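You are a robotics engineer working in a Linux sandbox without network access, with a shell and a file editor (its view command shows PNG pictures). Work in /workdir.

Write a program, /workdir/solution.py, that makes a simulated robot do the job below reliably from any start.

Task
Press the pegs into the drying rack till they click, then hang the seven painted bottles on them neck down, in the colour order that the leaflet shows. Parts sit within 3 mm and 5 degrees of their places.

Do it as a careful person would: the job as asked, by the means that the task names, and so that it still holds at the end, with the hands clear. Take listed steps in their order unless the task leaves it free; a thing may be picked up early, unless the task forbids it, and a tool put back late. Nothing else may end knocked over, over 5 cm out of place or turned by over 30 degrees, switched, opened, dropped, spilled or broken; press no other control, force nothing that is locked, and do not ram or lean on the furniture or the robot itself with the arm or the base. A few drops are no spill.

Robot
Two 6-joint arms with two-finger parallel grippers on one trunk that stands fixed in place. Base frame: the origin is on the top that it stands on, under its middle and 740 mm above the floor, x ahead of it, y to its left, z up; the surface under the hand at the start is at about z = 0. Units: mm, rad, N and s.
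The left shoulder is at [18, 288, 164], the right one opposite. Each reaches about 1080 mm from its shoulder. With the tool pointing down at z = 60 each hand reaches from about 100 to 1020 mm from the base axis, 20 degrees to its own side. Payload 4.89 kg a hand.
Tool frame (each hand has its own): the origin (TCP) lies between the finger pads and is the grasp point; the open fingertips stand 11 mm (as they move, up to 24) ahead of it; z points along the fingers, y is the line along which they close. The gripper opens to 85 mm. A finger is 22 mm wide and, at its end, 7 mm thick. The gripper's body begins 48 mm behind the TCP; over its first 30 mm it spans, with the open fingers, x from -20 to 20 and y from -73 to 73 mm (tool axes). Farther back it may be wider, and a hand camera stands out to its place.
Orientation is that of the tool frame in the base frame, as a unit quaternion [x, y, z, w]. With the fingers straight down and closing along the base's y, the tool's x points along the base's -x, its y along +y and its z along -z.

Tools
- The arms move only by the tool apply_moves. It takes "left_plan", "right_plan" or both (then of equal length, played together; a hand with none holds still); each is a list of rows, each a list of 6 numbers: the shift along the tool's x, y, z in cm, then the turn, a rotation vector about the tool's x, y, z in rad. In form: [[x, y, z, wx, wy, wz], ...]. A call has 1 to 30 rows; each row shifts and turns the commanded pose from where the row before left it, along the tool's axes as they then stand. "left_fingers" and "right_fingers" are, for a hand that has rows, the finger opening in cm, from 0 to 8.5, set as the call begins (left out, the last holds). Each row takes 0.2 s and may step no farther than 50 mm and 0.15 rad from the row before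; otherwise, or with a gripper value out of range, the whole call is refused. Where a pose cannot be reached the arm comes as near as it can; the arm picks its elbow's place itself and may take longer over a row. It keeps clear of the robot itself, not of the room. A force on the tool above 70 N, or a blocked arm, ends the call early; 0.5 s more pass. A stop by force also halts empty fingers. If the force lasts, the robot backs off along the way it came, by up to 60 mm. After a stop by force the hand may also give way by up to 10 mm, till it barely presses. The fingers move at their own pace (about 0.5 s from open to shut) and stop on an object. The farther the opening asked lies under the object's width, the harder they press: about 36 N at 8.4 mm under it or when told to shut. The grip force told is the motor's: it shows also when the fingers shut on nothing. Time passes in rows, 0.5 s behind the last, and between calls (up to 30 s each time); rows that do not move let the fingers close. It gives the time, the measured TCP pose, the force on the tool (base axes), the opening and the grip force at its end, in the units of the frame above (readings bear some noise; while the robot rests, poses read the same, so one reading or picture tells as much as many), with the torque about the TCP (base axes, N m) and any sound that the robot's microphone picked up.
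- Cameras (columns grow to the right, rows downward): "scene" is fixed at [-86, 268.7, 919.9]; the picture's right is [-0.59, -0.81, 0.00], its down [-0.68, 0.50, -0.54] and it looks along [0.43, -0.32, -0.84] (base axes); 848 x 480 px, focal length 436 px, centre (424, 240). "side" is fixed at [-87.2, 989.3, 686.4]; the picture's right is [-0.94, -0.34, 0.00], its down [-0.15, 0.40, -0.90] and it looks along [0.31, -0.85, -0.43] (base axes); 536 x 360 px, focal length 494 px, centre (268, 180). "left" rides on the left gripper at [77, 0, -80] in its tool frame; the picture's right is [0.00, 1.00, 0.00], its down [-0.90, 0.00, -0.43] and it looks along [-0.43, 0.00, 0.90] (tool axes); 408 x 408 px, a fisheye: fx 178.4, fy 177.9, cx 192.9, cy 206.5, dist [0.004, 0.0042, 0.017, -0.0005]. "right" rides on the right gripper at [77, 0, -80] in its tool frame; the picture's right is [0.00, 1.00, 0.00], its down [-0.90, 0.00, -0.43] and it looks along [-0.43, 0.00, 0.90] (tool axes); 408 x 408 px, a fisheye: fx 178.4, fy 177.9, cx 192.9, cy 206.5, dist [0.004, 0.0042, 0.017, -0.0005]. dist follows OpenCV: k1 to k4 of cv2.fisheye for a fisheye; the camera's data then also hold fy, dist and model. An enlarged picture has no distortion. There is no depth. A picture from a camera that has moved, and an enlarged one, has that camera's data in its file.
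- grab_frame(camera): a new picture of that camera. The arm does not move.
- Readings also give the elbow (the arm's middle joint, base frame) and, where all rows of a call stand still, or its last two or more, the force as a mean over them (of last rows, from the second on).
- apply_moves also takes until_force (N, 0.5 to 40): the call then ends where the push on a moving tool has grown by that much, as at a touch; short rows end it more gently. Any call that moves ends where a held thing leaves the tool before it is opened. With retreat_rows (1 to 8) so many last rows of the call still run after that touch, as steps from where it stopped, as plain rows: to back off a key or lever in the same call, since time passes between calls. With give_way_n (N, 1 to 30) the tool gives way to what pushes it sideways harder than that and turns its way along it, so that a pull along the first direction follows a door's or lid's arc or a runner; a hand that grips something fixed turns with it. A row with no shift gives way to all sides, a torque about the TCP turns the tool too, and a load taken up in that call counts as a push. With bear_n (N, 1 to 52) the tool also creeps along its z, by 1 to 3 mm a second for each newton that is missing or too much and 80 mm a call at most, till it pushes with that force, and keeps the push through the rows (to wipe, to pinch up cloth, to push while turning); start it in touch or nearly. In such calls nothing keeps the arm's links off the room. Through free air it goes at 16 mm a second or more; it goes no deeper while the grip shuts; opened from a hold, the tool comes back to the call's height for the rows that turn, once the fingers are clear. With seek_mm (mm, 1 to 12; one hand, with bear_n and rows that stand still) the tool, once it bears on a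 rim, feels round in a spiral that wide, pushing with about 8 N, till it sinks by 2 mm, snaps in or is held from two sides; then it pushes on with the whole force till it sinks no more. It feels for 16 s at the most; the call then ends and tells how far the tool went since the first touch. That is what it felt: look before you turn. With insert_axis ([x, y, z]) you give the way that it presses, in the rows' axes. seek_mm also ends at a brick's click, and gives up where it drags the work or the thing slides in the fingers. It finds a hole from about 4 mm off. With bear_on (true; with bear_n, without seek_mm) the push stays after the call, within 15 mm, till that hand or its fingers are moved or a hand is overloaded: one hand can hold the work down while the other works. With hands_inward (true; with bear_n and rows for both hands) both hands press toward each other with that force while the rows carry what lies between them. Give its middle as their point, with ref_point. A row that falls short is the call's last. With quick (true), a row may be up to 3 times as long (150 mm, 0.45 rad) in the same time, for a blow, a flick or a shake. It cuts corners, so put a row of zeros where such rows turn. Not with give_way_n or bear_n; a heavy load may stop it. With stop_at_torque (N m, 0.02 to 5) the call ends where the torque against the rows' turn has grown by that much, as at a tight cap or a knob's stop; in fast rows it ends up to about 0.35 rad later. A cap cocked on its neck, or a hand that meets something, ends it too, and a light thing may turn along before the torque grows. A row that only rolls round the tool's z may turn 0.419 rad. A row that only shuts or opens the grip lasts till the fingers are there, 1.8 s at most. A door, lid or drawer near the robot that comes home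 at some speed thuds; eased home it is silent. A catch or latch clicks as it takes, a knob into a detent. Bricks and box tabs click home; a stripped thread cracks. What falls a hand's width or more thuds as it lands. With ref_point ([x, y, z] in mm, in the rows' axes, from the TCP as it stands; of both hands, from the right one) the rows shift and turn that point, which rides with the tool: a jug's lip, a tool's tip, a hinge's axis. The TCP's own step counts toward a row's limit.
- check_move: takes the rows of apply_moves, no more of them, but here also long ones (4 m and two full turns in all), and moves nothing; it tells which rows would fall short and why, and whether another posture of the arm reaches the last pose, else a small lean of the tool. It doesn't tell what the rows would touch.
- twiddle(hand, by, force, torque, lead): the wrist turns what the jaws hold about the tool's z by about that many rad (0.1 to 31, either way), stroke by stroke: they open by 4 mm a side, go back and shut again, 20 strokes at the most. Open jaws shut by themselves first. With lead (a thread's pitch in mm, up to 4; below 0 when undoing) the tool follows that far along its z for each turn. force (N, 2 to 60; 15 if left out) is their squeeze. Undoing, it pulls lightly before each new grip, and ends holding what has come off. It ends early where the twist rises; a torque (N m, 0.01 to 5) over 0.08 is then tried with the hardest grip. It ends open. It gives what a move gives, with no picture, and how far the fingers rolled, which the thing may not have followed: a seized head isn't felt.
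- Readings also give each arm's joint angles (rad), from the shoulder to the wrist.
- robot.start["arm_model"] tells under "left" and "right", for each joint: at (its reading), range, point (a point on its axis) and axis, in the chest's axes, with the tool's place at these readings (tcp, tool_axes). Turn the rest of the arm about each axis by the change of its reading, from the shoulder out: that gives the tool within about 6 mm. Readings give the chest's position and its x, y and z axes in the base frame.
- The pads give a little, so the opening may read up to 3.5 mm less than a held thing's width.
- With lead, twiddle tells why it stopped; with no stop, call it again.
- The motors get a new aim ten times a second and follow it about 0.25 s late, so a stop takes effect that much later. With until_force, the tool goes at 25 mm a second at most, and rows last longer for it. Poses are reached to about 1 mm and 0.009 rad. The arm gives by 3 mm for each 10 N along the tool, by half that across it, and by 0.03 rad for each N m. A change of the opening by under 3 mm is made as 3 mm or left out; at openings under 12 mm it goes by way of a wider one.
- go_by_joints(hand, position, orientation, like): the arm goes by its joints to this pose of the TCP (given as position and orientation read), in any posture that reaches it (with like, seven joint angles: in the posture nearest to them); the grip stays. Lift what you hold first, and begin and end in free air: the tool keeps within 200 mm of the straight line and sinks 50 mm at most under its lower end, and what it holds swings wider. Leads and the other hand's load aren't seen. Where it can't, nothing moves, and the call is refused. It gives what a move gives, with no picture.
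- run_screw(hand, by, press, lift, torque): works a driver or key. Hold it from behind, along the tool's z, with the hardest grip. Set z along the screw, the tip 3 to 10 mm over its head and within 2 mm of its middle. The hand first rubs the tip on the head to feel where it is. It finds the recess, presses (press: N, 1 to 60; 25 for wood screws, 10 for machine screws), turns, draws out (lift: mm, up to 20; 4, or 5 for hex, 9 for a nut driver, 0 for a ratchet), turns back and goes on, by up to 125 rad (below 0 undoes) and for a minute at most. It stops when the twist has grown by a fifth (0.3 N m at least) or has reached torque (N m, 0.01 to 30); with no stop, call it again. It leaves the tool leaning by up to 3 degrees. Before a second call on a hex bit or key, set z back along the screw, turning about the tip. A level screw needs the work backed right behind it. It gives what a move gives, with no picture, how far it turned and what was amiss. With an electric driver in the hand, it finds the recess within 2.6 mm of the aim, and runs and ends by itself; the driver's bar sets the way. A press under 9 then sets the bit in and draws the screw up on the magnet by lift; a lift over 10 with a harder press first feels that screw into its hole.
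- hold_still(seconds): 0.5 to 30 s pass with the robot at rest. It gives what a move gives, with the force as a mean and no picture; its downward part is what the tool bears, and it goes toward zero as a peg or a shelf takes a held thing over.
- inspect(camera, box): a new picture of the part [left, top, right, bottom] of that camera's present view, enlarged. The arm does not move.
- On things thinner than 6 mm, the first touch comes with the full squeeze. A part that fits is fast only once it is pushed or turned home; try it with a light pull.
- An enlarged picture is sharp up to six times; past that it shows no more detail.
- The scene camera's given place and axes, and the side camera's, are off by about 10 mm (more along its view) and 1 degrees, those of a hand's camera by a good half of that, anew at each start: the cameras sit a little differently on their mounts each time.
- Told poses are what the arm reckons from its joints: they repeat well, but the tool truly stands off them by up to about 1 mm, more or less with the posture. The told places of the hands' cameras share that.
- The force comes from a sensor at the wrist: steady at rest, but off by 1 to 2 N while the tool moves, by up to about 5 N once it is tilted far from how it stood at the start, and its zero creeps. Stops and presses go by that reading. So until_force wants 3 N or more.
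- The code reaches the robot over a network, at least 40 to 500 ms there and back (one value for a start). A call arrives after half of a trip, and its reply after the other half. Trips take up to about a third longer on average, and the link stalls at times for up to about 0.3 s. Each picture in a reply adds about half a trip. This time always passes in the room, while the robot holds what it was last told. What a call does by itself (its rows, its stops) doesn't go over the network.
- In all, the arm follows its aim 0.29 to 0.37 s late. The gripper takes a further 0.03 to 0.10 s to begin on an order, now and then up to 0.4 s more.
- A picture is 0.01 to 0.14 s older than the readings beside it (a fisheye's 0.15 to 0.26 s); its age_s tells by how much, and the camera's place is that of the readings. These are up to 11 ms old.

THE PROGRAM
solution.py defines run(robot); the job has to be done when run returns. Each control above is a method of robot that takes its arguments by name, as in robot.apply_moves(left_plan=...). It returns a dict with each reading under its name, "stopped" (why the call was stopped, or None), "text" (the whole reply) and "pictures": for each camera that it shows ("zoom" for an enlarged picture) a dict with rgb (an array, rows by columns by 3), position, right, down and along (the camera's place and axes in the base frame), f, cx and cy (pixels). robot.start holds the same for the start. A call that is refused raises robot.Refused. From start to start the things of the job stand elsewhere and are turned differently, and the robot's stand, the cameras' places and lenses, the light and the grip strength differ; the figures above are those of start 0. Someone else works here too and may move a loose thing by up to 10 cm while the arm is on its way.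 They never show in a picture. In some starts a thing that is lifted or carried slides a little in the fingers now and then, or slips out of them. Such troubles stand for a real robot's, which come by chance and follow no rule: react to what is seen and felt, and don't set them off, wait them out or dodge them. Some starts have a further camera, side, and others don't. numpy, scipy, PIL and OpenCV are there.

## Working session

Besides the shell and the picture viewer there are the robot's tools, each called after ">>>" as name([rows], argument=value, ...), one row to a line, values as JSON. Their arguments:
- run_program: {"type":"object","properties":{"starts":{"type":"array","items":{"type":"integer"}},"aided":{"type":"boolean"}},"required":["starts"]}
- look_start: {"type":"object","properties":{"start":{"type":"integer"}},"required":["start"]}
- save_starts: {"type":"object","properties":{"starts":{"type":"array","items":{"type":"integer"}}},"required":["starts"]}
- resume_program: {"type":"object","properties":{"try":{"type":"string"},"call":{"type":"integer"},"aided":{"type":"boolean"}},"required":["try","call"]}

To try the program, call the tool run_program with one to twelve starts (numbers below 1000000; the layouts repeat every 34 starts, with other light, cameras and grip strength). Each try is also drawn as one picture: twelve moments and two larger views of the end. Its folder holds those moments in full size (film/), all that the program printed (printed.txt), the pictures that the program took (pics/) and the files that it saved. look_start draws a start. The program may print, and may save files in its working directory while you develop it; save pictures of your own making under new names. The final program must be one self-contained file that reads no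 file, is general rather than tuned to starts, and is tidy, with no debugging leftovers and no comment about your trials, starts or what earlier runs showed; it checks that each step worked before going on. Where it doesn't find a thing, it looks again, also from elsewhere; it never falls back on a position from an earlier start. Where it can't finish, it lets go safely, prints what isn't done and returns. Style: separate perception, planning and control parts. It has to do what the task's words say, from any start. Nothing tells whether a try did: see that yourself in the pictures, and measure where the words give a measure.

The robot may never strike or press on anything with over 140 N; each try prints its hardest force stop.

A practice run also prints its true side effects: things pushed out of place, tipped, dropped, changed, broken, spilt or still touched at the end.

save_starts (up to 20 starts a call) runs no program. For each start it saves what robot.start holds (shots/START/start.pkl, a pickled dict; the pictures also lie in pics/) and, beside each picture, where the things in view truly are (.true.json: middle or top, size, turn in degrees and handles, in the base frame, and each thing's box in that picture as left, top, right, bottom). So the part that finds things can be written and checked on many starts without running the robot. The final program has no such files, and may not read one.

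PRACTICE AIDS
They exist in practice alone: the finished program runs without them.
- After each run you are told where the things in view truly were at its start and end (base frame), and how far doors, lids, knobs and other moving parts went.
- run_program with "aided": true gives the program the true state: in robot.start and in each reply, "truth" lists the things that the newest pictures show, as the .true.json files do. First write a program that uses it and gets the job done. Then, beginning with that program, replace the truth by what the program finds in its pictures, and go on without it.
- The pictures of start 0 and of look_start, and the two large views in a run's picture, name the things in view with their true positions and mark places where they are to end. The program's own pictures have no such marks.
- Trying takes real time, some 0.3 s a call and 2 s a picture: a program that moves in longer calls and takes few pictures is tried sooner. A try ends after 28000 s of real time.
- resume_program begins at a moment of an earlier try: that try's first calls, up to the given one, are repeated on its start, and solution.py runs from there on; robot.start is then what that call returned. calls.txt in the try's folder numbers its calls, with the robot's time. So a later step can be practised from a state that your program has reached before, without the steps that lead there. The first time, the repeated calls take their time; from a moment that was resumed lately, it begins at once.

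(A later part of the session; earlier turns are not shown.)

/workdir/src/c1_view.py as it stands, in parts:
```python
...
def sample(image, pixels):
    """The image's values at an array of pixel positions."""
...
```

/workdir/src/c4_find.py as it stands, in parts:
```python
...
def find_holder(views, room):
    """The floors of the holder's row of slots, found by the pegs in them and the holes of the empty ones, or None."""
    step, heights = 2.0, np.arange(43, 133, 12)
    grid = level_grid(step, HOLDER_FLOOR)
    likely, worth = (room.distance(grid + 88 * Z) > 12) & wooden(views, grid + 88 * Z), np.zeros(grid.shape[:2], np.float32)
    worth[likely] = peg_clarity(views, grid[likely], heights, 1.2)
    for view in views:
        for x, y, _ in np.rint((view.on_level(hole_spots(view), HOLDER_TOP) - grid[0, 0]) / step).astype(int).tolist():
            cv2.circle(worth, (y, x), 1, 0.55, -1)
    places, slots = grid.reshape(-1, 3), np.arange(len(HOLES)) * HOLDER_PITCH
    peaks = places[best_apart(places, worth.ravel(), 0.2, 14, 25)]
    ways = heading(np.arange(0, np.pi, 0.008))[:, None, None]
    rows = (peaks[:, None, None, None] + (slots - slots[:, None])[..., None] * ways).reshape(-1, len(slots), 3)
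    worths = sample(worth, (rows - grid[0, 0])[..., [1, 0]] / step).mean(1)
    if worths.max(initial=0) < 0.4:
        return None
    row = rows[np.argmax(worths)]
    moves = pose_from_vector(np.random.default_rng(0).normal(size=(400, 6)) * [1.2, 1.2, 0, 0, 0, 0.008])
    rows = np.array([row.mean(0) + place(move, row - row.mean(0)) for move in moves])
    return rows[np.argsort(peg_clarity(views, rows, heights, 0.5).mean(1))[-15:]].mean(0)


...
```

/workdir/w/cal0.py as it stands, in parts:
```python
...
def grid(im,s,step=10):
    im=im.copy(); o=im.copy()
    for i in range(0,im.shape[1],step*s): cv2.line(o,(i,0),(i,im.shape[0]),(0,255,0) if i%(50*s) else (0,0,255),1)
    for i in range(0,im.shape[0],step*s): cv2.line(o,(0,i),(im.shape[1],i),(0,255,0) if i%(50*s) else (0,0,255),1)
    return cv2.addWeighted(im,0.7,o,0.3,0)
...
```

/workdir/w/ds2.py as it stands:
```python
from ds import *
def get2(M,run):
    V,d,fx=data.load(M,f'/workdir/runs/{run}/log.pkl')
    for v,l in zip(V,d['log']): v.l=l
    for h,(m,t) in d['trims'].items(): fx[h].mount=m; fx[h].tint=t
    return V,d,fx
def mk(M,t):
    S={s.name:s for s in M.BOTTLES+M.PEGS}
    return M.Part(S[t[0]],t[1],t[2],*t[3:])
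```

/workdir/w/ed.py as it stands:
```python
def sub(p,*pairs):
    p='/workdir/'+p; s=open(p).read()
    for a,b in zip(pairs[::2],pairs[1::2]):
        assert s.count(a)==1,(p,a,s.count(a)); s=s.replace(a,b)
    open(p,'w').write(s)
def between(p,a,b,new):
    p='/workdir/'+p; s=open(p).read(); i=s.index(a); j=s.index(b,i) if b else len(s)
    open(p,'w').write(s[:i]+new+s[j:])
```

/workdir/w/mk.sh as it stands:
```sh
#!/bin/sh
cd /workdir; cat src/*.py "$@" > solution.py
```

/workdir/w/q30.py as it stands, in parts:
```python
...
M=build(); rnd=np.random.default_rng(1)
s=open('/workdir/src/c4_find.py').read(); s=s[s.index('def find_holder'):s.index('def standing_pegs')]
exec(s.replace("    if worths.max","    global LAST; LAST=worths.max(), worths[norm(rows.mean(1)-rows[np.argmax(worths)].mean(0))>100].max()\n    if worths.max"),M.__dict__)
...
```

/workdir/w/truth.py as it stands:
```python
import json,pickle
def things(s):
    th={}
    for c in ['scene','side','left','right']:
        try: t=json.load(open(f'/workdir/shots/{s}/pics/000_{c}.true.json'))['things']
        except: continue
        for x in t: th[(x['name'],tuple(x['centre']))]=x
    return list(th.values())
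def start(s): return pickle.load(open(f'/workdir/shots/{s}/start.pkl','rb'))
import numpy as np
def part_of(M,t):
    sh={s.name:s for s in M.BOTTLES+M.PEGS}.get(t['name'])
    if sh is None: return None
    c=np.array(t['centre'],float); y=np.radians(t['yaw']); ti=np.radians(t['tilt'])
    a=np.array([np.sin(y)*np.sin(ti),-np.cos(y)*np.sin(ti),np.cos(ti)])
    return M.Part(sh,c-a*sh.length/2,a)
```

View /workdir/pics/a.png

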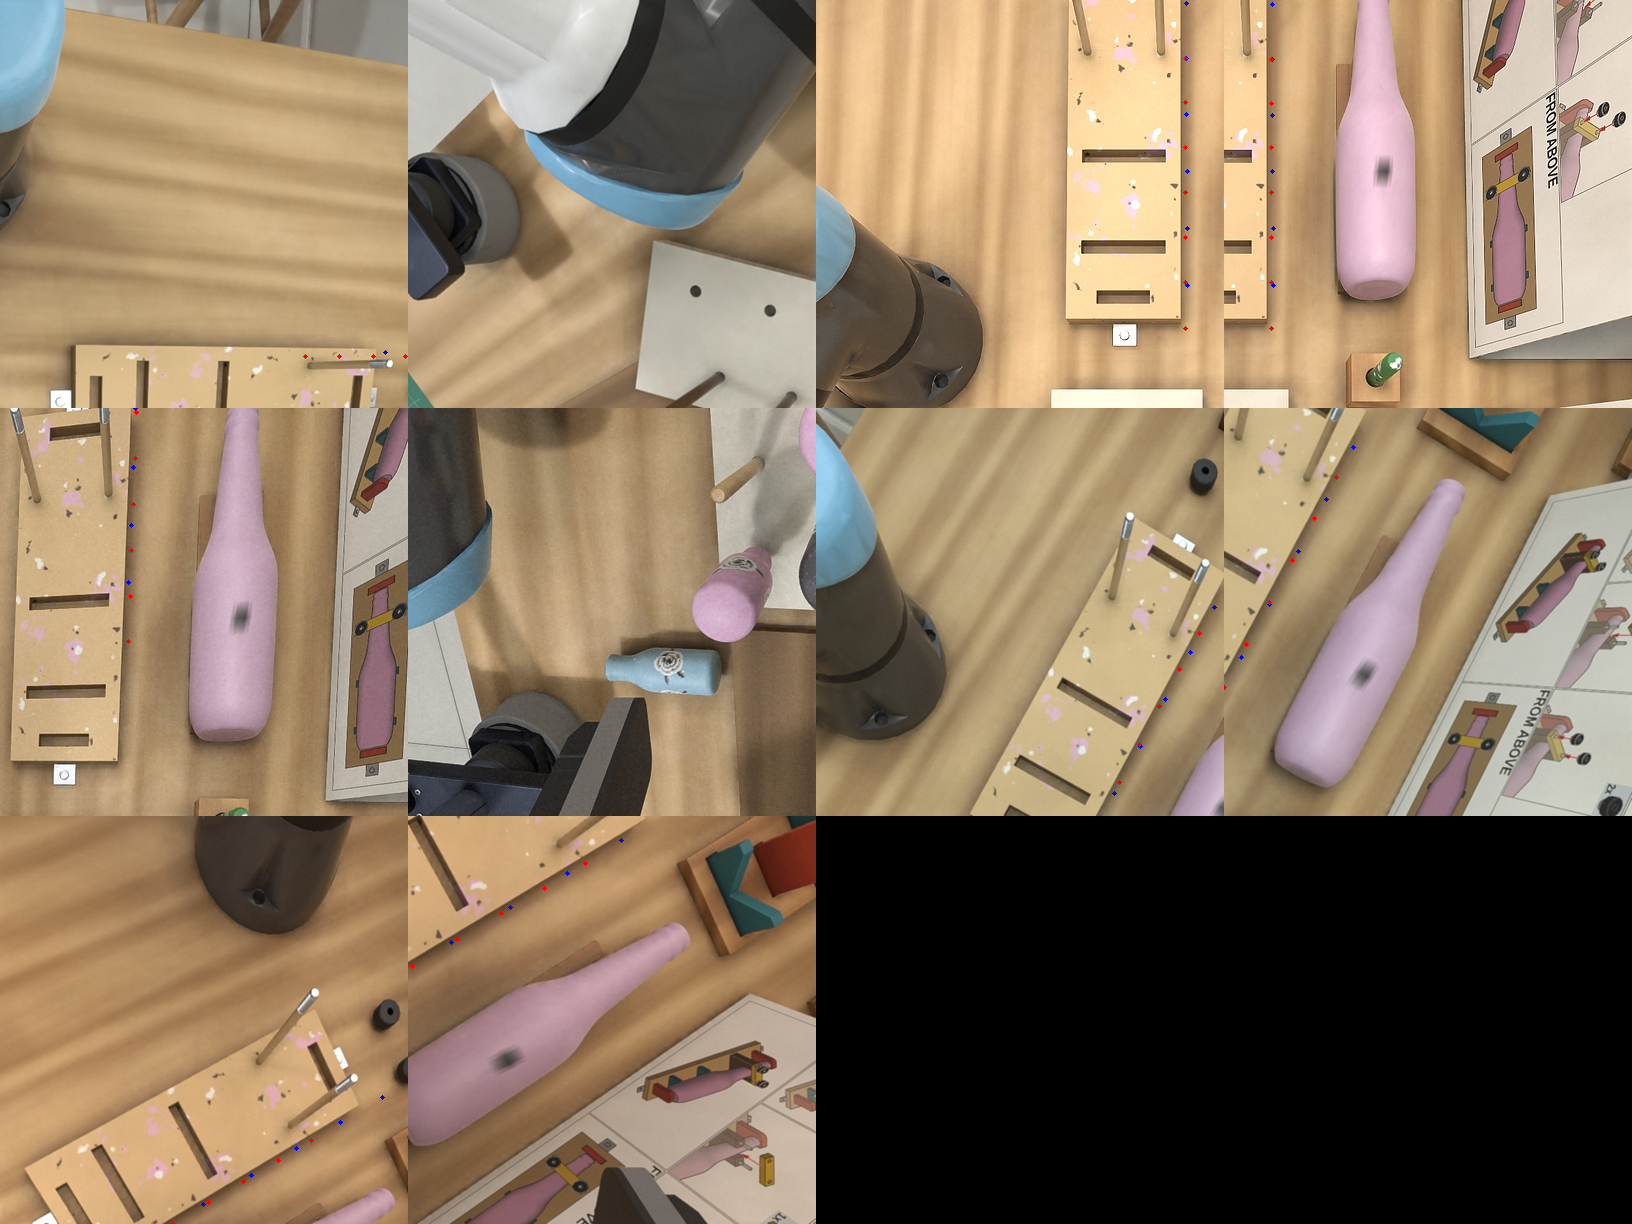

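```bash
cd /workdir/w; python - <<'E'
from ed import *
sub('src/c4_find.py','''    worths = sample(worth, (rows - grid[0, 0])[..., [1, 0]] / step).mean(1)
    if worths.max(initial=0) < 0.4:
''','''    cells = (rows - grid[0, 0])[..., [1, 0]] / step
    # Unlike a row of pegs, a long straight edge shows between the slots too.
    worths = sample(worth, cells).mean(1) - sample(worth, (cells[:, 1:] + cells[:, :-1]) / 2).mean(1)
    if worths.max(initial=0) < 0.36:
''')
E
(python q30.py 015_start103 015_start111 015_start120 015_start121 015_start124 015_start127 015_start128 015_start130 015_start131 015_start133 014_start112 014_start117 014_start113 > o_old.txt &); python q30.py 015_start125 014_start120 012_start76 012_start81 015_start126 013_start115 013_start38 013_start68; sleep 10; cat o_old.txt
```

```text
015_start125 7:7/7 d0 w0.59/0.35 | 7:7/7 d2 w0.50/0.28 | 6:6/6 d0 w0.51/0.29 | 1:1/1 d3 w0.48/0.30 | 1:1/1 d3 w0.50/0.30
014_start120 7:7/7 d0 w0.54/0.33 | 4:4/4 d1 w0.48/0.30
012_start76 7:7/7 d0 w0.53/0.32 | 4:4/4 d1 w0.51/0.32 | 4:4/4 d2 w0.52/0.33 | 4:4/4 d1 w0.44/0.27 | 0:0/0 d5 w0.51/0.30
012_start81 7:7/7 d0 w0.63/0.37 | 7:7/7 d0 w0.64/0.37 | 7:7/7 d1 w0.49/0.31 | 0:0/0 d1 w0.53/0.30 | 0:0/0 d2 w0.48/0.29
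015_start126 7:7/7 d0 w0.56/0.35 | 0:0/0 d2 w0.50/0.29
013_start115 7:7/7 d0 w0.60/0.36 | 7:7/7 d1 w0.56/0.32 | 7:7/7 d1 w0.53/0.33
013_start38 7:7/7 d0 w0.58/0.35 | 7:7/5 d3 w0.42/0.28 | 0:0/0 d6 w0.44/0.28 | 0:0/0 d7 w0.51/0.30 | 0:0/0 d6 w0.54/0.31
013_start68 7:0/0 dNone w0.26/0.23 | 0:0/0 d3 w0.45/0.28 | 0:0/0 d5 w0.43/0.26 | 0:0/0 d4 w0.47/0.29 | 0:0/0 d3 w0.48/0.30
015_start103 7:7/7 d0 w0.59/0.34 | 0:0/0 d4 w0.50/0.29
015_start111 7:7/7 d1 w0.51/0.31
015_start120 7:7/7 d0 w0.56/0.33 | 0:0/0 d5 w0.53/0.31
015_start121 7:7/7 d0 w0.58/0.34
015_start124 7:7/7 d0 w0.55/0.34
015_start127 7:7/7 d0 w0.46/0.30
015_start128 7:7/7 d0 w0.50/0.30
015_start130 7:7/7 d0 w0.43/0.34
015_start131 7:7/7 d0 w0.44/0.28
015_start133 7:7/7 d0 w0.57/0.35
014_start112 7:7/7 d0 w0.57/0.33 | 7:7/7 d0 w0.65/0.37 | 7:7/7 d1 w0.52/0.35
014_start117 7:7/7 d0 w0.54/0.32 | 7:7/7 d1 w0.63/0.38 | 7:7/7 d0 w0.51/0.33 | 0:0/0 d6 w0.49/0.30
014_start113 7:6/6 d42 w0.47/0.29 | 0:0/0 d3 w0.50/0.29 | 0:0/0 d2 w0.51/0.30
```

```bash
cd /workdir/w; python - <<'E'
from ed import *
sub('src/c4_find.py','(cells[:, 1:] + cells[:, :-1]) / 2).mean(1)','(cells[:, 1:] + cells[:, :-1]) / 2).min(1) / 2','< 0.36:','< 0.42:')
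E
sed -i 's/>100\]/>200]/' q30.py
(python q30.py 015_start103 015_start111 015_start120 015_start121 015_start124 015_start127 015_start128 015_start130 015_start131 015_start133 014_start112 014_start117 014_start113 014_start114 014_start118 014_start122 013_start73 013_start75 013_start89 > o_old.txt &); python q30.py 015_start125 014_start120 012_start76 012_start81 015_start126 013_start115 013_start38 013_start68 012_start70; sleep 40; cat o_old.txt
```

```text
015_start125 7:7/7 d0 w0.67/0.48 | 7:7/7 d2 w0.53/0.30 | 6:6/6 d0 w0.57/0.30 | 1:1/1 d3 w0.55/0.43 | 1:1/1 d3 w0.54/0.30
014_start120 7:7/7 d0 w0.63/0.51 | 4:4/4 d1 w0.52/0.36
012_start76 7:7/7 d0 w0.66/0.47 | 4:4/4 d1 w0.56/0.55 | 4:4/4 d2 w0.56/0.35 | 4:4/4 d1 w0.55/0.22 | 0:0/0 d5 w0.54/0.44
012_start81 7:7/7 d0 w0.68/0.41 | 7:7/7 d0 w0.69/0.29 | 7:7/7 d1 w0.61/0.26 | 0:0/0 d1 w0.54/0.40 | 0:0/0 d2 w0.52/0.43
015_start126 7:7/7 d0 w0.63/0.45 | 0:0/0 d1 w0.54/0.24
013_start115 7:7/7 d0 w0.67/0.40 | 7:7/7 d1 w0.60/0.29 | 7:7/7 d1 w0.70/0.29
013_start38 7:7/7 d0 w0.63/0.39 | 7:7/5 d3 w0.57/0.28 | 0:0/0 d6 w0.50/0.29 | 0:0/0 d8 w0.54/0.39 | 0:0/0 d8 w0.55/0.33
013_start68 7:7/7 d0 w0.57/0.30 | 0:0/0 d3 w0.52/0.31 | 0:0/0 d5 w0.51/0.47 | 0:0/0 d4 w0.52/0.30 | 0:0/0 d3 w0.53/0.31
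012_start70 7:7/7 d0 w0.59/0.35 | 0:0/0 d4 w0.54/0.31 | 0:0/0 d6 w0.53/0.44 | 0:0/0 d6 w0.52/0.30 | 0:0/0 d3 w0.54/0.29
015_start103 7:7/7 d0 w0.66/0.32 | 0:0/0 d4 w0.53/0.40
015_start111 7:7/7 d0 w0.59/0.32
015_start120 7:7/7 d0 w0.65/0.50 | 0:0/0 d5 w0.55/0.26
015_start121 7:7/7 d0 w0.65/0.33
015_start124 7:7/7 d0 w0.69/0.28
015_start127 7:7/7 d0 w0.55/0.30
015_start128 7:7/7 d0 w0.63/0.51
015_start130 7:7/7 d0 w0.60/0.30
015_start131 7:7/7 d0 w0.56/0.46
015_start133 7:7/7 d0 w0.63/0.28
014_start112 7:7/7 d0 w0.64/0.50 | 7:7/7 d0 w0.71/0.28 | 7:7/7 d1 w0.64/0.25
014_start117 7:7/7 d0 w0.67/0.33 | 7:7/7 d1 w0.66/0.27 | 7:7/7 d0 w0.63/0.27 | 0:0/0 d6 w0.54/0.31
014_start113 7:7/7 d0 w0.64/0.47 | 0:0/0 d3 w0.53/0.32 | 0:0/0 d2 w0.54/0.29
014_start114 7:7/7 d0 w0.62/0.50
014_start118 7:7/7 d0 w0.66/0.50
014_start122 7:7/7 d0 w0.64/0.26 | 0:0/0 d7 w0.54/0.28
013_start73 7:7/7 d0 w0.63/0.31
013_start75 7:7/7 d0 w0.65/0.46 | 0:0/0 d2 w0.53/0.28
013_start89 7:7/7 d0 w0.68/0.39 | 0:0/0 d5 w0.51/0.30 | 0:0/0 d2 w0.52/0.28 | 0:0/0 d6 w0.49/0.46 | 0:0/0 d42 w0.46/0.26
```

```bash
cd /workdir/w; python - <<'E'
from ed import *
sub('src/c4_find.py','/ 2).min(1) / 2','/ 2).mean(1) / 2','< 0.42:','< 0.38:')
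E
(python q30.py 015_start103 015_start111 015_start120 015_start121 015_start124 015_start127 015_start128 015_start130 015_start131 015_start133 014_start112 014_start117 014_start113 014_start114 014_start118 014_start122 013_start73 013_start75 013_start89 > o_old.txt &); python q30.py 015_start125 014_start120 012_start76 012_start81 015_start126 013_start115 013_start38 013_start68 012_start70; sleep 40; cat o_old.txt
```

```text
015_start125 7:7/7 d0 w0.65/0.27 | 7:7/7 d2 w0.52/0.23 | 6:6/6 d0 w0.55/0.26 | 1:1/1 d3 w0.52/0.26 | 1:1/1 d3 w0.53/0.24
014_start120 7:7/7 d0 w0.60/0.27 | 4:4/4 d1 w0.50/0.30
012_start76 7:7/7 d0 w0.63/0.26 | 4:4/4 d1 w0.54/0.29 | 4:4/4 d2 w0.54/0.23 | 4:4/4 d1 w0.51/0.18 | 0:0/0 d5 w0.53/0.24
012_start81 7:7/7 d0 w0.67/0.23 | 7:7/7 d0 w0.67/0.22 | 7:7/7 d1 w0.56/0.23 | 0:0/0 d1 w0.54/0.25 | 0:0/0 d2 w0.52/0.22
015_start126 7:7/7 d0 w0.61/0.28 | 0:0/0 d2 w0.52/0.20
013_start115 7:7/7 d0 w0.66/0.24 | 7:7/7 d1 w0.59/0.21 | 7:7/7 d1 w0.64/0.26
013_start38 7:7/7 d0 w0.61/0.26 | 7:7/5 d3 w0.50/0.25 | 0:0/0 d6 w0.49/0.21 | 0:0/0 d7 w0.53/0.24 | 0:0/0 d6 w0.54/0.25
013_start68 7:7/7 d0 w0.46/0.24 | 0:0/0 d3 w0.50/0.24 | 0:0/0 d5 w0.49/0.24 | 0:0/0 d4 w0.51/0.24 | 0:0/0 d3 w0.51/0.23
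012_start70 7:7/7 d0 w0.57/0.25 | 0:0/0 d4 w0.53/0.25 | 0:0/0 d6 w0.53/0.34 | 0:0/0 d6 w0.51/0.27 | 0:0/0 d2 w0.52/0.20
015_start103 7:7/7 d0 w0.64/0.24 | 0:0/0 d4 w0.52/0.28
015_start111 7:7/7 d0 w0.56/0.24
015_start120 7:7/7 d0 w0.62/0.27 | 0:0/0 d5 w0.54/0.19
015_start121 7:7/7 d0 w0.63/0.24
015_start124 7:7/7 d0 w0.63/0.25
015_start127 7:7/7 d0 w0.53/0.22
015_start128 7:7/7 d0 w0.60/0.30
015_start130 7:7/7 d0 w0.55/0.26
015_start131 7:7/7 d0 w0.53/0.26
015_start133 7:7/7 d0 w0.60/0.25
014_start112 7:7/7 d0 w0.62/0.26 | 7:7/7 d0 w0.68/0.21 | 7:7/7 d1 w0.59/0.23
014_start117 7:7/7 d0 w0.64/0.25 | 7:7/7 d1 w0.65/0.24 | 7:7/7 d0 w0.59/0.21 | 0:0/0 d6 w0.52/0.22
014_start113 7:7/7 d0 w0.57/0.26 | 0:0/0 d3 w0.52/0.22 | 0:0/0 d2 w0.53/0.26
014_start114 7:7/7 d0 w0.59/0.26
014_start118 7:7/7 d0 w0.61/0.25
014_start122 7:7/7 d0 w0.60/0.24 | 0:0/0 d7 w0.53/0.22
013_start73 7:7/7 d0 w0.61/0.26
013_start75 7:7/7 d0 w0.59/0.24 | 0:0/0 d2 w0.53/0.26
013_start89 7:7/7 d0 w0.64/0.27 | 0:0/0 d5 w0.50/0.20 | 0:0/0 d2 w0.50/0.23 | 0:0/0 d6 w0.48/0.26 | 0:0/0 d42 w0.45/0.21
```

```bash
cd /workdir; w/mk.sh; python -c "import ast;ast.parse(open('solution.py').read())"; python -m pyflakes solution.py 2>&1 | head; cd w; timeout 500 python t9.py 3 20 2>&1 | tail; df -h /workdir | tail -1
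```

```text
python3.13: No module named pyflakes
3 763 286 25 [5, 5, 3] OK
20 784 290 37 [5, 5, 3] OK
/dev/vda        252G  9.3G   72G  12% /
```

>>> run_program(starts=[2040,2042,2043,2044,2045,2046,2047,2048,2050,2051,2052,2053])

```text
start 2040: the program ran to its end; ended at 1038 s after 579 calls; force stops 0; side effects: none; picture: runs/016_start2040/film.png
truly, at the start (base frame, mm): mini bottle middle [267.0, -40.0, 59.0], turned 2.0 degrees; mini bottle middle [228.0, -249.0, 59.0], turned -19.0 degrees; mini bottle middle [179.0, 8.0, 59.0], turned -117.0 degrees; mini bottle middle [225.0, -116.0, 59.0], turned 178.0 degrees; cordial bottle middle [484.0, -380.0, 24.0], turned -180.0 degrees; cordial bottle middle [351.0, 5.0, 74.0], turned 22.0 degrees; cordial bottle middle [354.0, -167.0, 74.0], turned -78.0 degrees; short peg middle [410.0, 1.0, 80.0], turned -90.0 degrees; short peg middle [410.0, -83.0, 80.0], turned -90.0 degrees; short peg middle [410.0, -125.0, 80.0], turned -90.0 degrees; short peg middle [410.0, -251.0, 80.0], turned -90.0 degrees; long peg middle [410.0, -41.0, 95.0], turned -90.0 degrees; long peg middle [410.0, -167.0, 95.0], turned -90.0 degrees; long peg middle [410.0, -209.0, 95.0], turned -90.0 degrees; drying rack leaflet middle [568.0, 133.0, 133.0], turned -89.0 degrees; fingertip dauber middle [381.0, 375.0, 50.0], turned -90.0 degrees
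truly, at the end (base frame, mm): mini bottle middle [195.0, 321.0, 98.0], turned -107.0 degrees; mini bottle middle [195.0, 251.0, 98.0], turned -116.0 degrees; mini bottle middle [194.0, 181.0, 98.0], turned -3.0 degrees; mini bottle middle [196.0, 111.0, 98.0], turned 48.0 degrees; cordial bottle middle [266.0, 145.0, 113.0], turned -151.0 degrees; cordial bottle middle [267.0, 215.0, 113.0], turned -141.0 degrees; cordial bottle middle [266.0, 285.0, 113.0], turned -87.0 degrees; short peg middle [194.0, 180.0, 75.0], turned -59.0 degrees; short peg middle [194.0, 110.0, 75.0], turned -61.0 degrees; short peg middle [195.0, 320.0, 75.0], turned -47.0 degrees; short peg middle [194.0, 250.0, 75.0], turned -30.0 degrees; long peg middle [266.0, 215.0, 90.0], turned -62.0 degrees; long peg middle [266.0, 145.0, 90.0], turned -47.0 degrees; long peg middle [266.0, 285.0, 90.0], turned -46.0 degrees; drying rack middle [230.0, 215.0, 14.0], turned -90.0 degrees; bottle board middle [301.0, -125.0, 22.0], turned -90.0 degrees
All pegs are pressed home and all bottles hang.

start 2042: the program ran to its end; ended at 1042 s after 536 calls; force stops 0; side effects: none; picture: runs/016_start2042/film.png
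truly, at the start (base frame, mm): mini bottle middle [142.0, -41.0, 19.0], turned -91.0 degrees; mini bottle middle [135.0, -103.0, 20.0], turned 92.0 degrees; mini bottle middle [212.0, 90.0, 59.0], turned 87.0 degrees; mini bottle middle [262.0, -73.0, 59.0], turned 177.0 degrees; cordial bottle middle [400.0, -56.0, 74.0], turned 92.0 degrees; cordial bottle middle [362.0, 104.0, 74.0], turned -29.0 degrees; cordial bottle middle [391.0, -257.0, 65.0], turned -23.0 degrees; short peg middle [460.0, 101.0, 80.0], turned -90.0 degrees; short peg middle [460.0, 17.0, 80.0], turned -90.0 degrees; short peg middle [460.0, -25.0, 80.0], turned -90.0 degrees; short peg middle [460.0, -151.0, 80.0], turned -90.0 degrees; long peg middle [460.0, 59.0, 95.0], turned -90.0 degrees; long peg middle [460.0, -67.0, 95.0], turned -90.0 degrees; long peg middle [460.0, -109.0, 95.0], turned -90.0 degrees; drying rack leaflet middle [629.0, 236.0, 133.0], turned -89.0 degrees; bottle board middle [350.0, -25.0, 22.0], turned -90.0 degrees
truly, at the end (base frame, mm): mini bottle middle [243.0, 420.0, 98.0], turned -15.0 degrees; mini bottle middle [244.0, 351.0, 98.0], turned 166.0 degrees; mini bottle middle [243.0, 279.0, 98.0], turned -138.0 degrees; mini bottle middle [245.0, 212.0, 98.0], turned 2.0 degrees; cordial bottle middle [316.0, 385.0, 113.0], turned 133.0 degrees; cordial bottle middle [315.0, 314.0, 113.0], turned -106.0 degrees; cordial bottle middle [316.0, 245.0, 113.0], turned -158.0 degrees; short peg middle [244.0, 210.0, 75.0], turned -90.0 degrees; short peg middle [244.0, 420.0, 75.0], turned 135.0 degrees; short peg middle [244.0, 350.0, 75.0], turned -13.0 degrees; short peg middle [244.0, 280.0, 75.0], turned -45.0 degrees; long peg middle [316.0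, 315.0, 90.0], turned -59.0 degrees; long peg middle [316.0, 385.0, 90.0], turned -31.0 degrees; long peg middle [316.0, 245.0, 90.0], turned -61.0 degrees; drying rack middle [280.0, 315.0, 14.0], turned -90.0 degrees; fingertip dauber middle [431.0, 475.0, 50.0], turned -90.0 degrees
Setback: the blue mini bottle has left the left hand.
All pegs are pressed home and all bottles hang.

start 2043: the program ran to its end; ended at 1132 s after 527 calls; force stops 0; side effects: none; picture: runs/016_start2043/film.png
truly, at the start (base frame, mm): mini bottle middle [212.0, 156.0, 59.0], turned -122.0 degrees; mini bottle middle [234.0, -75.0, 59.0], turned -159.0 degrees; mini bottle middle [214.0, 91.0, 59.0], turned 173.0 degrees; mini bottle middle [382.0, 224.0, 59.0], turned 85.0 degrees; cordial bottle middle [328.0, 74.0, 74.0], turned -179.0 degrees; cordial bottle middle [283.0, 189.0, 74.0], turned -85.0 degrees; cordial bottle middle [350.0, -136.0, 65.0], turned 115.0 degrees; short peg middle [460.0, 201.0, 80.0], turned -90.0 degrees; short peg middle [460.0, 117.0, 80.0], turned -90.0 degrees; short peg middle [460.0, 75.0, 80.0], turned -90.0 degrees; short peg middle [460.0, -51.0, 80.0], turned -90.0 degrees; long peg middle [460.0, 159.0, 95.0], turned -90.0 degrees; long peg middle [460.0, 33.0, 95.0], turned -90.0 degrees; long peg middle [460.0, -9.0, 95.0], turned -90.0 degrees; drying rack leaflet middle [612.0, 344.0, 133.0], turned -89.0 degrees; fingertip dauber middle [432.0, 575.0, 50.0], turned -90.0 degrees
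truly, at the end (base frame, mm): mini bottle middle [244.0, 310.0, 98.0], turned -154.0 degrees; mini bottle middle [243.0, 450.0, 98.0], turned 174.0 degrees; mini bottle middle [244.0, 380.0, 98.0], turned -172.0 degrees; mini bottle middle [243.0, 521.0, 98.0], turned -6.0 degrees; cordial bottle middle [316.0, 485.0, 113.0], turned -152.0 degrees; cordial bottle middle [316.0, 416.0, 113.0], turned -25.0 degrees; cordial bottle middle [316.0, 345.0, 113.0], turned 78.0 degrees; short peg middle [244.0, 520.0, 75.0], turned -15.0 degrees; short peg middle [244.0, 450.0, 75.0], turned -165.0 degrees; short peg middle [244.0, 380.0, 75.0], turned 45.0 degrees; short peg middle [244.0, 310.0, 75.0], turned -63.0 degrees; long peg middle [316.0, 415.0, 90.0], turned -45.0 degrees; long peg middle [316.0, 345.0, 90.0], turned -45.0 degrees; long peg middle [316.0, 485.0, 90.0], turned -14.0 degrees; fingertip dauber middle [432.0, 575.0, 50.0], turned -90.0 degrees; drying rack middle [280.0, 415.0, 14.0], turned -90.0 degrees
Setback: the pink mini bottle has left the right hand.
All pegs are pressed home and all bottles hang.

start 2044: the program ran to its end; ended at 128 s after 53 calls; force stops 0; side effects: none; picture: runs/016_start2044/film.png
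truly, at the start (base frame, mm): mini bottle middle [250.0, -466.0, 59.0], turned -90.0 degrees; mini bottle middle [254.0, -403.0, 59.0], turned 141.0 degrees; mini bottle middle [298.0, -276.0, 59.0], turned 162.0 degrees; mini bottle middle [138.0, -310.0, 20.0], turned -87.0 degrees; cordial bottle middle [325.0, -530.0, 74.0], turned 175.0 degrees; cordial bottle middle [371.0, -298.0, 74.0], turned -180.0 degrees; cordial bottle middle [373.0, -677.0, 65.0], turned 121.0 degrees; short peg middle [460.0, -299.0, 80.0], turned -90.0 degrees; short peg middle [460.0, -383.0, 80.0], turned -90.0 degrees; short peg middle [460.0, -425.0, 80.0], turned -90.0 degrees; short peg middle [460.0, -551.0, 80.0], turned -90.0 degrees; long peg middle [460.0, -341.0, 95.0], turned -90.0 degrees; long peg middle [460.0, -467.0, 95.0], turned -90.0 degrees; long peg middle [460.0, -509.0, 95.0], turned -90.0 degrees; fingertip dauber middle [432.0, 75.0, 50.0], turned -90.0 degrees; bottle board middle [350.0, -425.0, 22.0], turned -90.0 degrees
truly, at the end (base frame, mm): mini bottle middle [250.0, -466.0, 59.0], turned -90.0 degrees; mini bottle middle [254.0, -403.0, 59.0], turned 141.0 degrees; mini bottle middle [298.0, -276.0, 59.0], turned 162.0 degrees; mini bottle middle [138.0, -310.0, 20.0], turned -87.0 degrees; cordial bottle middle [325.0, -530.0, 74.0], turned 175.0 degrees; cordial bottle middle [371.0, -298.0, 74.0], turned -180.0 degrees; cordial bottle middle [373.0, -677.0, 65.0], turned 121.0 degrees; short peg middle [460.0, -299.0, 80.0], turned -90.0 degrees; short peg middle [460.0, -383.0, 80.0], turned -90.0 degrees; short peg middle [460.0, -425.0, 80.0], turned -90.0 degrees; short peg middle [460.0, -551.0, 80.0], turned -90.0 degrees; long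 peg middle [460.0, -341.0, 95.0], turned -90.0 degrees; long peg middle [460.0, -467.0, 95.0], turned -90.0 degrees; long peg middle [460.0, -509.0, 95.0], turned -90.0 degrees; bottle board middle [350.0, -425.0, 22.0], turned -90.0 degrees; drying rack middle [280.0, -85.0, 14.0], turned -90.0 degrees
Stopping: a camera gets too few good sights of the rack.
Not done: the long peg for place 1 is not pressed home; the long peg for place 2 is not pressed home; the long peg for place 3 is not pressed home; the short peg for place 4 is not pressed home; the short peg for place 5 is not pressed home; the short peg for place 6 is not pressed home; the short peg for place 7 is not pressed home; the cordial bottle for place 1 is not hung; the cordial bottle for place 2 is not hung; the cordial bottle for place 3 is not hung; the mini bottle for place 4 is not hung; the mini bottle for place 5 is not hung; the mini bottle for place 6 is not hung; the mini bottle for place 7 is not hung.

start 2045: the program ran to its end; ended at 867 s after 482 calls; force stops 0; side effects: none; picture: runs/016_start2045/film.png
truly, at the start (base frame, mm): mini bottle middle [254.0, -593.0, 59.0], turned 46.0 degrees; mini bottle middle [392.0, -459.0, 59.0], turned -167.0 degrees; mini bottle middle [227.0, -402.0, 59.0], turned -123.0 degrees; mini bottle middle [277.0, -480.0, 59.0], turned -26.0 degrees; cordial bottle middle [350.0, -660.0, 74.0], turned 139.0 degrees; cordial bottle middle [332.0, -387.0, 74.0], turned 67.0 degrees; cordial bottle middle [396.0, -570.0, 74.0], turned -13.0 degrees; short peg middle [460.0, -399.0, 80.0], turned -90.0 degrees; short peg middle [460.0, -483.0, 80.0], turned -90.0 degrees; short peg middle [460.0, -525.0, 80.0], turned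 -90.0 degrees; short peg middle [460.0, -651.0, 80.0], turned -90.0 degrees; long peg middle [460.0, -441.0, 95.0], turned -90.0 degrees; long peg middle [460.0, -567.0, 95.0], turned -90.0 degrees; long peg middle [460.0, -609.0, 95.0], turned -90.0 degrees; fingertip dauber middle [432.0, -25.0, 50.0], turned -90.0 degrees; pink bottle middle [430.0, 200.0, 40.0], turned 0.0 degrees
truly, at the end (base frame, mm): mini bottle middle [244.0, -290.0, 98.0], turned 14.0 degrees; mini bottle middle [244.0, -151.0, 98.0], turned -74.0 degrees; mini bottle middle [244.0, -220.0, 98.0], turned -98.0 degrees; mini bottle middle [244.0, -81.0, 98.0], turned -50.0 degrees; cordial bottle middle [316.0, -256.0, 113.0], turned -65.0 degrees; cordial bottle middle [317.0, -185.0, 113.0], turned 49.0 degrees; cordial bottle middle [316.0, -116.0, 113.0], turned 115.0 degrees; short peg middle [244.0, -80.0, 75.0], turned -31.0 degrees; short peg middle [244.0, -150.0, 75.0], turned -31.0 degrees; short peg middle [244.0, -220.0, 75.0], turned -45.0 degrees; short peg middle [244.0, -290.0, 75.0], turned -45.0 degrees; long peg middle [316.0, -115.0, 90.0], turned -45.0 degrees; long peg middle [316.0, -185.0, 90.0], turned -30.0 degrees; long peg middle [316.0, -255.0, 90.0], turned -45.0 degrees; drying rack middle [280.0, -185.0, 14.0], turned -90.0 degrees; fingertip dauber middle [432.0, -25.0, 50.0], turned -90.0 degrees
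All pegs are pressed home and all bottles hang.

start 2046: the program ran to its end; ended at 1039 s after 646 calls; force stops 0; side effects: none; picture: runs/016_start2046/film.png
truly, at the start (base frame, mm): mini bottle middle [263.0, -178.0, 59.0], turned -95.0 degrees; mini bottle middle [136.0, -105.0, 20.0], turned 88.0 degrees; mini bottle middle [371.0, 110.0, 20.0], turned 180.0 degrees; mini bottle middle [283.0, -113.0, 59.0], turned -50.0 degrees; cordial bottle middle [388.0, -349.0, 65.0], turned -41.0 degrees; cordial bottle middle [383.0, 12.0, 74.0], turned 144.0 degrees; cordial bottle middle [382.0, -219.0, 74.0], turned 25.0 degrees; short peg middle [460.0, 1.0, 80.0], turned -90.0 degrees; short peg middle [460.0, -83.0, 80.0], turned -90.0 degrees; short peg middle [460.0, -125.0, 80.0], turned -90.0 degrees; short peg middle [460.0, -251.0, 80.0], turned -90.0 degrees; long peg middle [460.0, -41.0, 95.0], turned -90.0 degrees; long peg middle [460.0, -167.0, 95.0], turned -90.0 degrees; long peg middle [460.0, -209.0, 95.0], turned -90.0 degrees; drying rack leaflet middle [625.0, 51.0, 133.0], turned -92.0 degrees; fingertip dauber middle [431.0, 375.0, 50.0], turned -90.0 degrees
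truly, at the end (base frame, mm): mini bottle middle [243.0, 320.0, 98.0], turned -41.0 degrees; mini bottle middle [243.0, 251.0, 98.0], turned 79.0 degrees; mini bottle middle [371.0, 104.0, 19.0], turned -168.0 degrees; mini bottle middle [243.0, 110.0, 98.0], turned -110.0 degrees; cordial bottle middle [316.0, 146.0, 113.0], turned -173.0 degrees; cordial bottle middle [315.0, 215.0, 113.0], turned 75.0 degrees; cordial bottle middle [315.0, 285.0, 113.0], turned -176.0 degrees; short peg middle [243.0, 250.0, 75.0], turned -62.0 degrees; short peg middle [243.0, 180.0, 75.0], turned -60.0 degrees; short peg middle [243.0, 110.0, 75.0], turned -60.0 degrees; short peg middle [244.0, 320.0, 75.0], turned -40.0 degrees; long peg middle [316.0, 285.0, 90.0], turned -60.0 degrees; long peg middle [315.0, 215.0, 90.0], turned -45.0 degrees; long peg middle [315.0, 145.0, 90.0], turned -45.0 degrees; drying rack middle [279.0, 215.0, 14.0], turned -90.0 degrees
Setback: the left hand missed the blue mini bottle: the fingers shut to 0 mm.
Setback: no part that is wanted next is in reach.
Setback: no part that is wanted next is in reach.
Setback: the blue mini bottle is not seen in its place.
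Setback: no part that is wanted next is in reach.
Stopping: there were too many setbacks in a row.
Not done: the mini bottle for place 6 is not hung.

start 2047: the program ran to its end; ended at 1000 s after 612 calls; force stops 0; side effects: none; picture: runs/016_start2047/film.png
truly, at the start (base frame, mm): mini bottle middle [224.0, -188.0, 59.0], turned -57.0 degrees; mini bottle middle [231.0, -269.0, 59.0], turned -48.0 degrees; mini bottle middle [250.0, -2.0, 59.0], turned -90.0 degrees; mini bottle middle [244.0, -119.0, 59.0], turned 104.0 degrees; cordial bottle middle [537.0, -270.0, 65.0], turned 143.0 degrees; cordial bottle middle [325.0, -62.0, 74.0], turned -22.0 degrees; cordial bottle middle [393.0, -375.0, 24.0], turned 3.0 degrees; short peg middle [460.0, 1.0, 80.0], turned -90.0 degrees; short peg middle [460.0, -83.0, 80.0], turned -90.0 degrees; short peg middle [460.0, -125.0, 80.0], turned -90.0 degrees; short peg middle [460.0, -251.0, 80.0], turned -90.0 degrees; long peg middle [460.0, -41.0, 95.0], turned -90.0 degrees; long peg middle [460.0, -167.0, 95.0], turned -90.0 degrees; long peg middle [460.0, -209.0, 95.0], turned -90.0 degrees; drying rack leaflet middle [624.0, 172.0, 133.0], turned -91.0 degrees; bottle board middle [350.0, -125.0, 22.0], turned -90.0 degrees
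truly, at the end (base frame, mm): mini bottle middle [243.0, 320.0, 98.0], turned -76.0 degrees; mini bottle middle [245.0, 251.0, 98.0], turned -165.0 degrees; mini bottle middle [245.0, 181.0, 98.0], turned -15.0 degrees; mini bottle middle [244.0, 110.0, 98.0], turned 125.0 degrees; cordial bottle middle [317.0, 286.0, 113.0], turned 46.0 degrees; cordial bottle middle [317.0, 214.0, 113.0], turned -142.0 degrees; cordial bottle middle [316.0, 144.0, 113.0], turned 41.0 degrees; short peg middle [244.0, 250.0, 75.0], turned -59.0 degrees; short peg middle [244.0, 180.0, 75.0], turned -60.0 degrees; short peg middle [244.0, 110.0, 75.0], turned -59.0 degrees; short peg middle [244.0, 320.0, 75.0], turned -21.0 degrees; long peg middle [316.0, 285.0, 90.0], turned -63.0 degrees; long peg middle [316.0, 215.0, 90.0], turned -43.0 degrees; long peg middle [316.0, 145.0, 90.0], turned -45.0 degrees; drying rack middle [280.0, 215.0, 14.0], turned -90.0 degrees; fingertip dauber middle [431.0, 375.0, 50.0], turned -90.0 degrees
Setback: the white mini bottle has left the left hand.
Trying again: the white mini bottle does not go over its peg.
All pegs are pressed home and all bottles hang.

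start 2048: the program ran to its end; ended at 1023 s after 556 calls; force stops 0; side effects: none; picture: runs/016_start2048/film.png
truly, at the start (base frame, mm): mini bottle middle [211.0, -281.0, 59.0], turned -172.0 degrees; mini bottle middle [300.0, -259.0, 59.0], turned -115.0 degrees; mini bottle middle [145.0, -17.0, 19.0], turned 88.0 degrees; mini bottle middle [136.0, -73.0, 20.0], turned -91.0 degrees; cordial bottle middle [380.0, -354.0, 65.0], turned -47.0 degrees; cordial bottle middle [327.0, -30.0, 74.0], turned 58.0 degrees; cordial bottle middle [406.0, -173.0, 74.0], turned 95.0 degrees; short peg middle [460.0, 1.0, 80.0], turned -90.0 degrees; short peg middle [460.0, -83.0, 80.0], turned -90.0 degrees; short peg middle [460.0, -125.0, 80.0], turned -90.0 degrees; short peg middle [460.0, -251.0, 80.0], turned -90.0 degrees; long peg middle [460.0, -41.0, 95.0], turned -90.0 degrees; long peg middle [460.0, -167.0, 95.0], turned -90.0 degrees; long peg middle [460.0, -209.0, 95.0], turned -90.0 degrees; drying rack leaflet middle [624.0, 128.0, 133.0], turned -93.0 degrees; bottle board middle [350.0, -125.0, 22.0], turned -90.0 degrees
truly, at the end (base frame, mm): mini bottle middle [244.0, 109.0, 98.0], turned -69.0 degrees; mini bottle middle [244.0, 251.0, 98.0], turned -63.0 degrees; mini bottle middle [243.0, 181.0, 98.0], turned 164.0 degrees; mini bottle middle [244.0, 320.0, 98.0], turned -76.0 degrees; cordial bottle middle [316.0, 146.0, 113.0], turned -163.0 degrees; cordial bottle middle [317.0, 213.0, 113.0], turned 122.0 degrees; cordial bottle middle [316.0, 284.0, 113.0], turned 88.0 degrees; short peg middle [244.0, 180.0, 75.0], turned -60.0 degrees; short peg middle [244.0, 110.0, 75.0], turned -60.0 degrees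; short peg middle [244.0, 320.0, 75.0], turned -44.0 degrees; short peg middle [244.0, 250.0, 75.0], turned -29.0 degrees; long peg middle [316.0, 285.0, 90.0], turned -59.0 degrees; long peg middle [316.0, 215.0, 90.0], turned -61.0 degrees; long peg middle [316.0, 145.0, 90.0], turned -76.0 degrees; drying rack middle [280.0, 215.0, 14.0], turned -90.0 degrees; fingertip dauber middle [432.0, 375.0, 50.0], turned -90.0 degrees
All pegs are pressed home and all bottles hang.

start 2050: the program ran to its end; ended at 880 s after 482 calls; force stops 0; side effects: none; picture: runs/016_start2050/film.png
truly, at the start (base frame, mm): mini bottle middle [271.0, -122.0, 59.0], turned 5.0 degrees; mini bottle middle [263.0, -347.0, 20.0], turned 177.0 degrees; mini bottle middle [223.0, 23.0, 59.0], turned 61.0 degrees; mini bottle middle [222.0, -48.0, 59.0], turned 64.0 degrees; cordial bottle middle [535.0, -238.0, 65.0], turned -160.0 degrees; cordial bottle middle [330.0, 3.0, 74.0], turned -15.0 degrees; cordial bottle middle [372.0, -356.0, 65.0], turned -121.0 degrees; short peg middle [460.0, 1.0, 80.0], turned -90.0 degrees; short peg middle [460.0, -83.0, 80.0], turned -90.0 degrees; short peg middle [460.0, -125.0, 80.0], turned -90.0 degrees; short peg middle [460.0, -251.0, 80.0], turned -90.0 degrees; long peg middle [460.0, -41.0, 95.0], turned -90.0 degrees; long peg middle [460.0, -167.0, 95.0], turned -90.0 degrees; long peg middle [460.0, -209.0, 95.0], turned -90.0 degrees; drying rack leaflet middle [626.0, 150.0, 133.0], turned -92.0 degrees; bottle board middle [350.0, -125.0, 22.0], turned -90.0 degrees
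truly, at the end (base frame, mm): mini bottle middle [243.0, 320.0, 98.0], turned -126.0 degrees; mini bottle middle [244.0, 250.0, 98.0], turned 18.0 degrees; mini bottle middle [244.0, 180.0, 98.0], turned -166.0 degrees; mini bottle middle [243.0, 110.0, 98.0], turned 161.0 degrees; cordial bottle middle [316.0, 284.0, 113.0], turned -6.0 degrees; cordial bottle middle [317.0, 214.0, 113.0], turned -149.0 degrees; cordial bottle middle [316.0, 146.0, 113.0], turned -74.0 degrees; short peg middle [244.0, 250.0, 75.0], turned -59.0 degrees; short peg middle [244.0, 180.0, 75.0], turned -61.0 degrees; short peg middle [244.0, 110.0, 75.0], turned -60.0 degrees; short peg middle [244.0, 320.0, 75.0], turned -30.0 degrees; long peg middle [316.0, 285.0, 90.0], turned -61.0 degrees; long peg middle [316.0, 215.0, 90.0], turned -45.0 degrees; long peg middle [316.0, 145.0, 90.0], turned -45.0 degrees; drying rack middle [280.0, 215.0, 14.0], turned -90.0 degrees; bottle board middle [350.0, -125.0, 22.0], turned -90.0 degrees
All pegs are pressed home and all bottles hang.

start 2051: the program ran to its end; ended at 959 s after 477 calls; force stops 0; side effects: none; picture: runs/016_start2051/film.png
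truly, at the start (base frame, mm): mini bottle middle [290.0, -191.0, 59.0], turned 82.0 degrees; mini bottle middle [288.0, -260.0, 59.0], turned 178.0 degrees; mini bottle middle [212.0, -1.0, 59.0], turned 116.0 degrees; mini bottle middle [331.0, -33.0, 59.0], turned 176.0 degrees; cordial bottle middle [420.0, -376.0, 65.0], turned -116.0 degrees; cordial bottle middle [216.0, -160.0, 74.0], turned -78.0 degrees; cordial bottle middle [527.0, -320.0, 65.0], turned -74.0 degrees; short peg middle [460.0, 1.0, 80.0], turned -90.0 degrees; short peg middle [460.0, -83.0, 80.0], turned -90.0 degrees; short peg middle [460.0, -125.0, 80.0], turned -90.0 degrees; short peg middle [460.0, -251.0, 80.0], turned -90.0 degrees; long peg middle [460.0, -41.0, 95.0], turned -90.0 degrees; long peg middle [460.0, -167.0, 95.0], turned -90.0 degrees; long peg middle [460.0, -209.0, 95.0], turned -90.0 degrees; drying rack leaflet middle [615.0, 162.0, 133.0], turned -92.0 degrees; bottle board middle [350.0, -125.0, 22.0], turned -90.0 degrees
truly, at the end (base frame, mm): mini bottle middle [243.0, 320.0, 98.0], turned 143.0 degrees; mini bottle middle [245.0, 250.0, 98.0], turned 31.0 degrees; mini bottle middle [244.0, 181.0, 98.0], turned 124.0 degrees; mini bottle middle [244.0, 110.0, 98.0], turned 65.0 degrees; cordial bottle middle [315.0, 145.0, 113.0], turned -93.0 degrees; cordial bottle middle [316.0, 216.0, 113.0], turned -102.0 degrees; cordial bottle middle [316.0, 286.0, 113.0], turned -91.0 degrees; short peg middle [244.0, 250.0, 75.0], turned -60.0 degrees; short peg middle [244.0, 180.0, 75.0], turned -60.0 degrees; short peg middle [244.0, 110.0, 75.0], turned -59.0 degrees; short peg middle [244.0, 320.0, 75.0], turned -30.0 degrees; long peg middle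 [316.0, 285.0, 90.0], turned -61.0 degrees; long peg middle [316.0, 215.0, 90.0], turned -45.0 degrees; long peg middle [316.0, 145.0, 90.0], turned -45.0 degrees; drying rack leaflet middle [615.0, 162.0, 133.0], turned -92.0 degrees; drying rack middle [280.0, 215.0, 14.0], turned -90.0 degrees
All pegs are pressed home and all bottles hang.

start 2052: the program ran to its end; ended at 949 s after 476 calls; force stops 0; side effects: none; picture: runs/016_start2052/film.png
truly, at the start (base frame, mm): mini bottle middle [240.0, -93.0, 59.0], turned 88.0 degrees; mini bottle middle [221.0, -182.0, 59.0], turned 38.0 degrees; mini bottle middle [219.0, 88.0, 59.0], turned 22.0 degrees; mini bottle middle [236.0, -8.0, 59.0], turned -176.0 degrees; cordial bottle middle [339.0, -163.0, 74.0], turned 92.0 degrees; cordial bottle middle [386.0, 105.0, 74.0], turned -14.0 degrees; cordial bottle middle [451.0, -288.0, 24.0], turned 175.0 degrees; short peg middle [460.0, 101.0, 80.0], turned -90.0 degrees; short peg middle [460.0, 17.0, 80.0], turned -90.0 degrees; short peg middle [460.0, -25.0, 80.0], turned -90.0 degrees; short peg middle [460.0, -151.0, 80.0], turned -90.0 degrees; long peg middle [460.0, 59.0, 95.0], turned -90.0 degrees; long peg middle [460.0, -67.0, 95.0], turned -90.0 degrees; long peg middle [460.0, -109.0, 95.0], turned -90.0 degrees; drying rack leaflet middle [626.0, 260.0, 133.0], turned -90.0 degrees; bottle board middle [350.0, -25.0, 22.0], turned -90.0 degrees
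truly, at the end (base frame, mm): mini bottle middle [245.0, 209.0, 98.0], turned 93.0 degrees; mini bottle middle [245.0, 350.0, 98.0], turned 171.0 degrees; mini bottle middle [244.0, 281.0, 98.0], turned -111.0 degrees; mini bottle middle [245.0, 421.0, 98.0], turned 161.0 degrees; cordial bottle middle [317.0, 385.0, 113.0], turned 119.0 degrees; cordial bottle middle [317.0, 316.0, 113.0], turned -120.0 degrees; cordial bottle middle [317.0, 245.0, 113.0], turned 155.0 degrees; short peg middle [244.0, 210.0, 75.0], turned -90.0 degrees; short peg middle [244.0, 420.0, 75.0], turned -165.0 degrees; short peg middle [244.0, 350.0, 75.0], turned 179.0 degrees; short peg middle [244.0, 280.0, 75.0], turned -45.0 degrees; long peg middle [316.0, 315.0, 90.0], turned -61.0 degrees; long peg middle [316.0, 385.0, 90.0], turned -30.0 degrees; long peg middle [316.0, 245.0, 90.0], turned -60.0 degrees; drying rack middle [280.0, 315.0, 14.0], turned -90.0 degrees; bottle board middle [350.0, -25.0, 22.0], turned -90.0 degrees
All pegs are pressed home and all bottles hang.

start 2053: the program ran to its end; ended at 987 s after 536 calls; force stops 0; side effects: none; picture: runs/016_start2053/film.png
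truly, at the start (base frame, mm): mini bottle middle [140.0, -206.0, 20.0], turned 87.0 degrees; mini bottle middle [274.0, -299.0, 20.0], turned 179.0 degrees; mini bottle middle [415.0, 2.0, 59.0], turned -106.0 degrees; mini bottle middle [138.0, -153.0, 20.0], turned -92.0 degrees; cordial bottle middle [539.0, -180.0, 65.0], turned 77.0 degrees; cordial bottle middle [318.0, 20.0, 74.0], turned 149.0 degrees; cordial bottle middle [411.0, -77.0, 74.0], turned -19.0 degrees; short peg middle [460.0, 51.0, 80.0], turned -90.0 degrees; short peg middle [460.0, -33.0, 80.0], turned -90.0 degrees; short peg middle [460.0, -75.0, 80.0], turned -90.0 degrees; short peg middle [460.0, -201.0, 80.0], turned -90.0 degrees; long peg middle [460.0, 9.0, 95.0], turned -90.0 degrees; long peg middle [460.0, -117.0, 95.0], turned -90.0 degrees; long peg middle [460.0, -159.0, 95.0], turned -90.0 degrees; drying rack leaflet middle [629.0, 215.0, 133.0], turned -91.0 degrees; bottle board middle [350.0, -75.0, 22.0], turned -90.0 degrees
truly, at the end (base frame, mm): mini bottle middle [245.0, 159.0, 98.0], turned -6.0 degrees; mini bottle middle [244.0, 301.0, 98.0], turned 54.0 degrees; mini bottle middle [245.0, 230.0, 98.0], turned -60.0 degrees; mini bottle middle [244.0, 370.0, 98.0], turned -29.0 degrees; cordial bottle middle [316.0, 194.0, 113.0], turned 102.0 degrees; cordial bottle middle [316.0, 265.0, 113.0], turned 60.0 degrees; cordial bottle middle [316.0, 336.0, 113.0], turned -130.0 degrees; short peg middle [244.0, 230.0, 75.0], turned -79.0 degrees; short peg middle [244.0, 160.0, 75.0], turned -91.0 degrees; short peg middle [244.0, 370.0, 75.0], turned -90.0 degrees; short peg middle [244.0, 300.0, 75.0], turned -28.0 degrees; long peg middle [316.0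, 335.0, 90.0], turned -44.0 degrees; long peg middle [316.0, 265.0, 90.0], turned -46.0 degrees; long peg middle [316.0, 195.0, 90.0], turned -60.0 degrees; drying rack middle [280.0, 265.0, 14.0], turned -90.0 degrees
Setback: the blue mini bottle has left the left hand.
All pegs are pressed home and all bottles hang.
```

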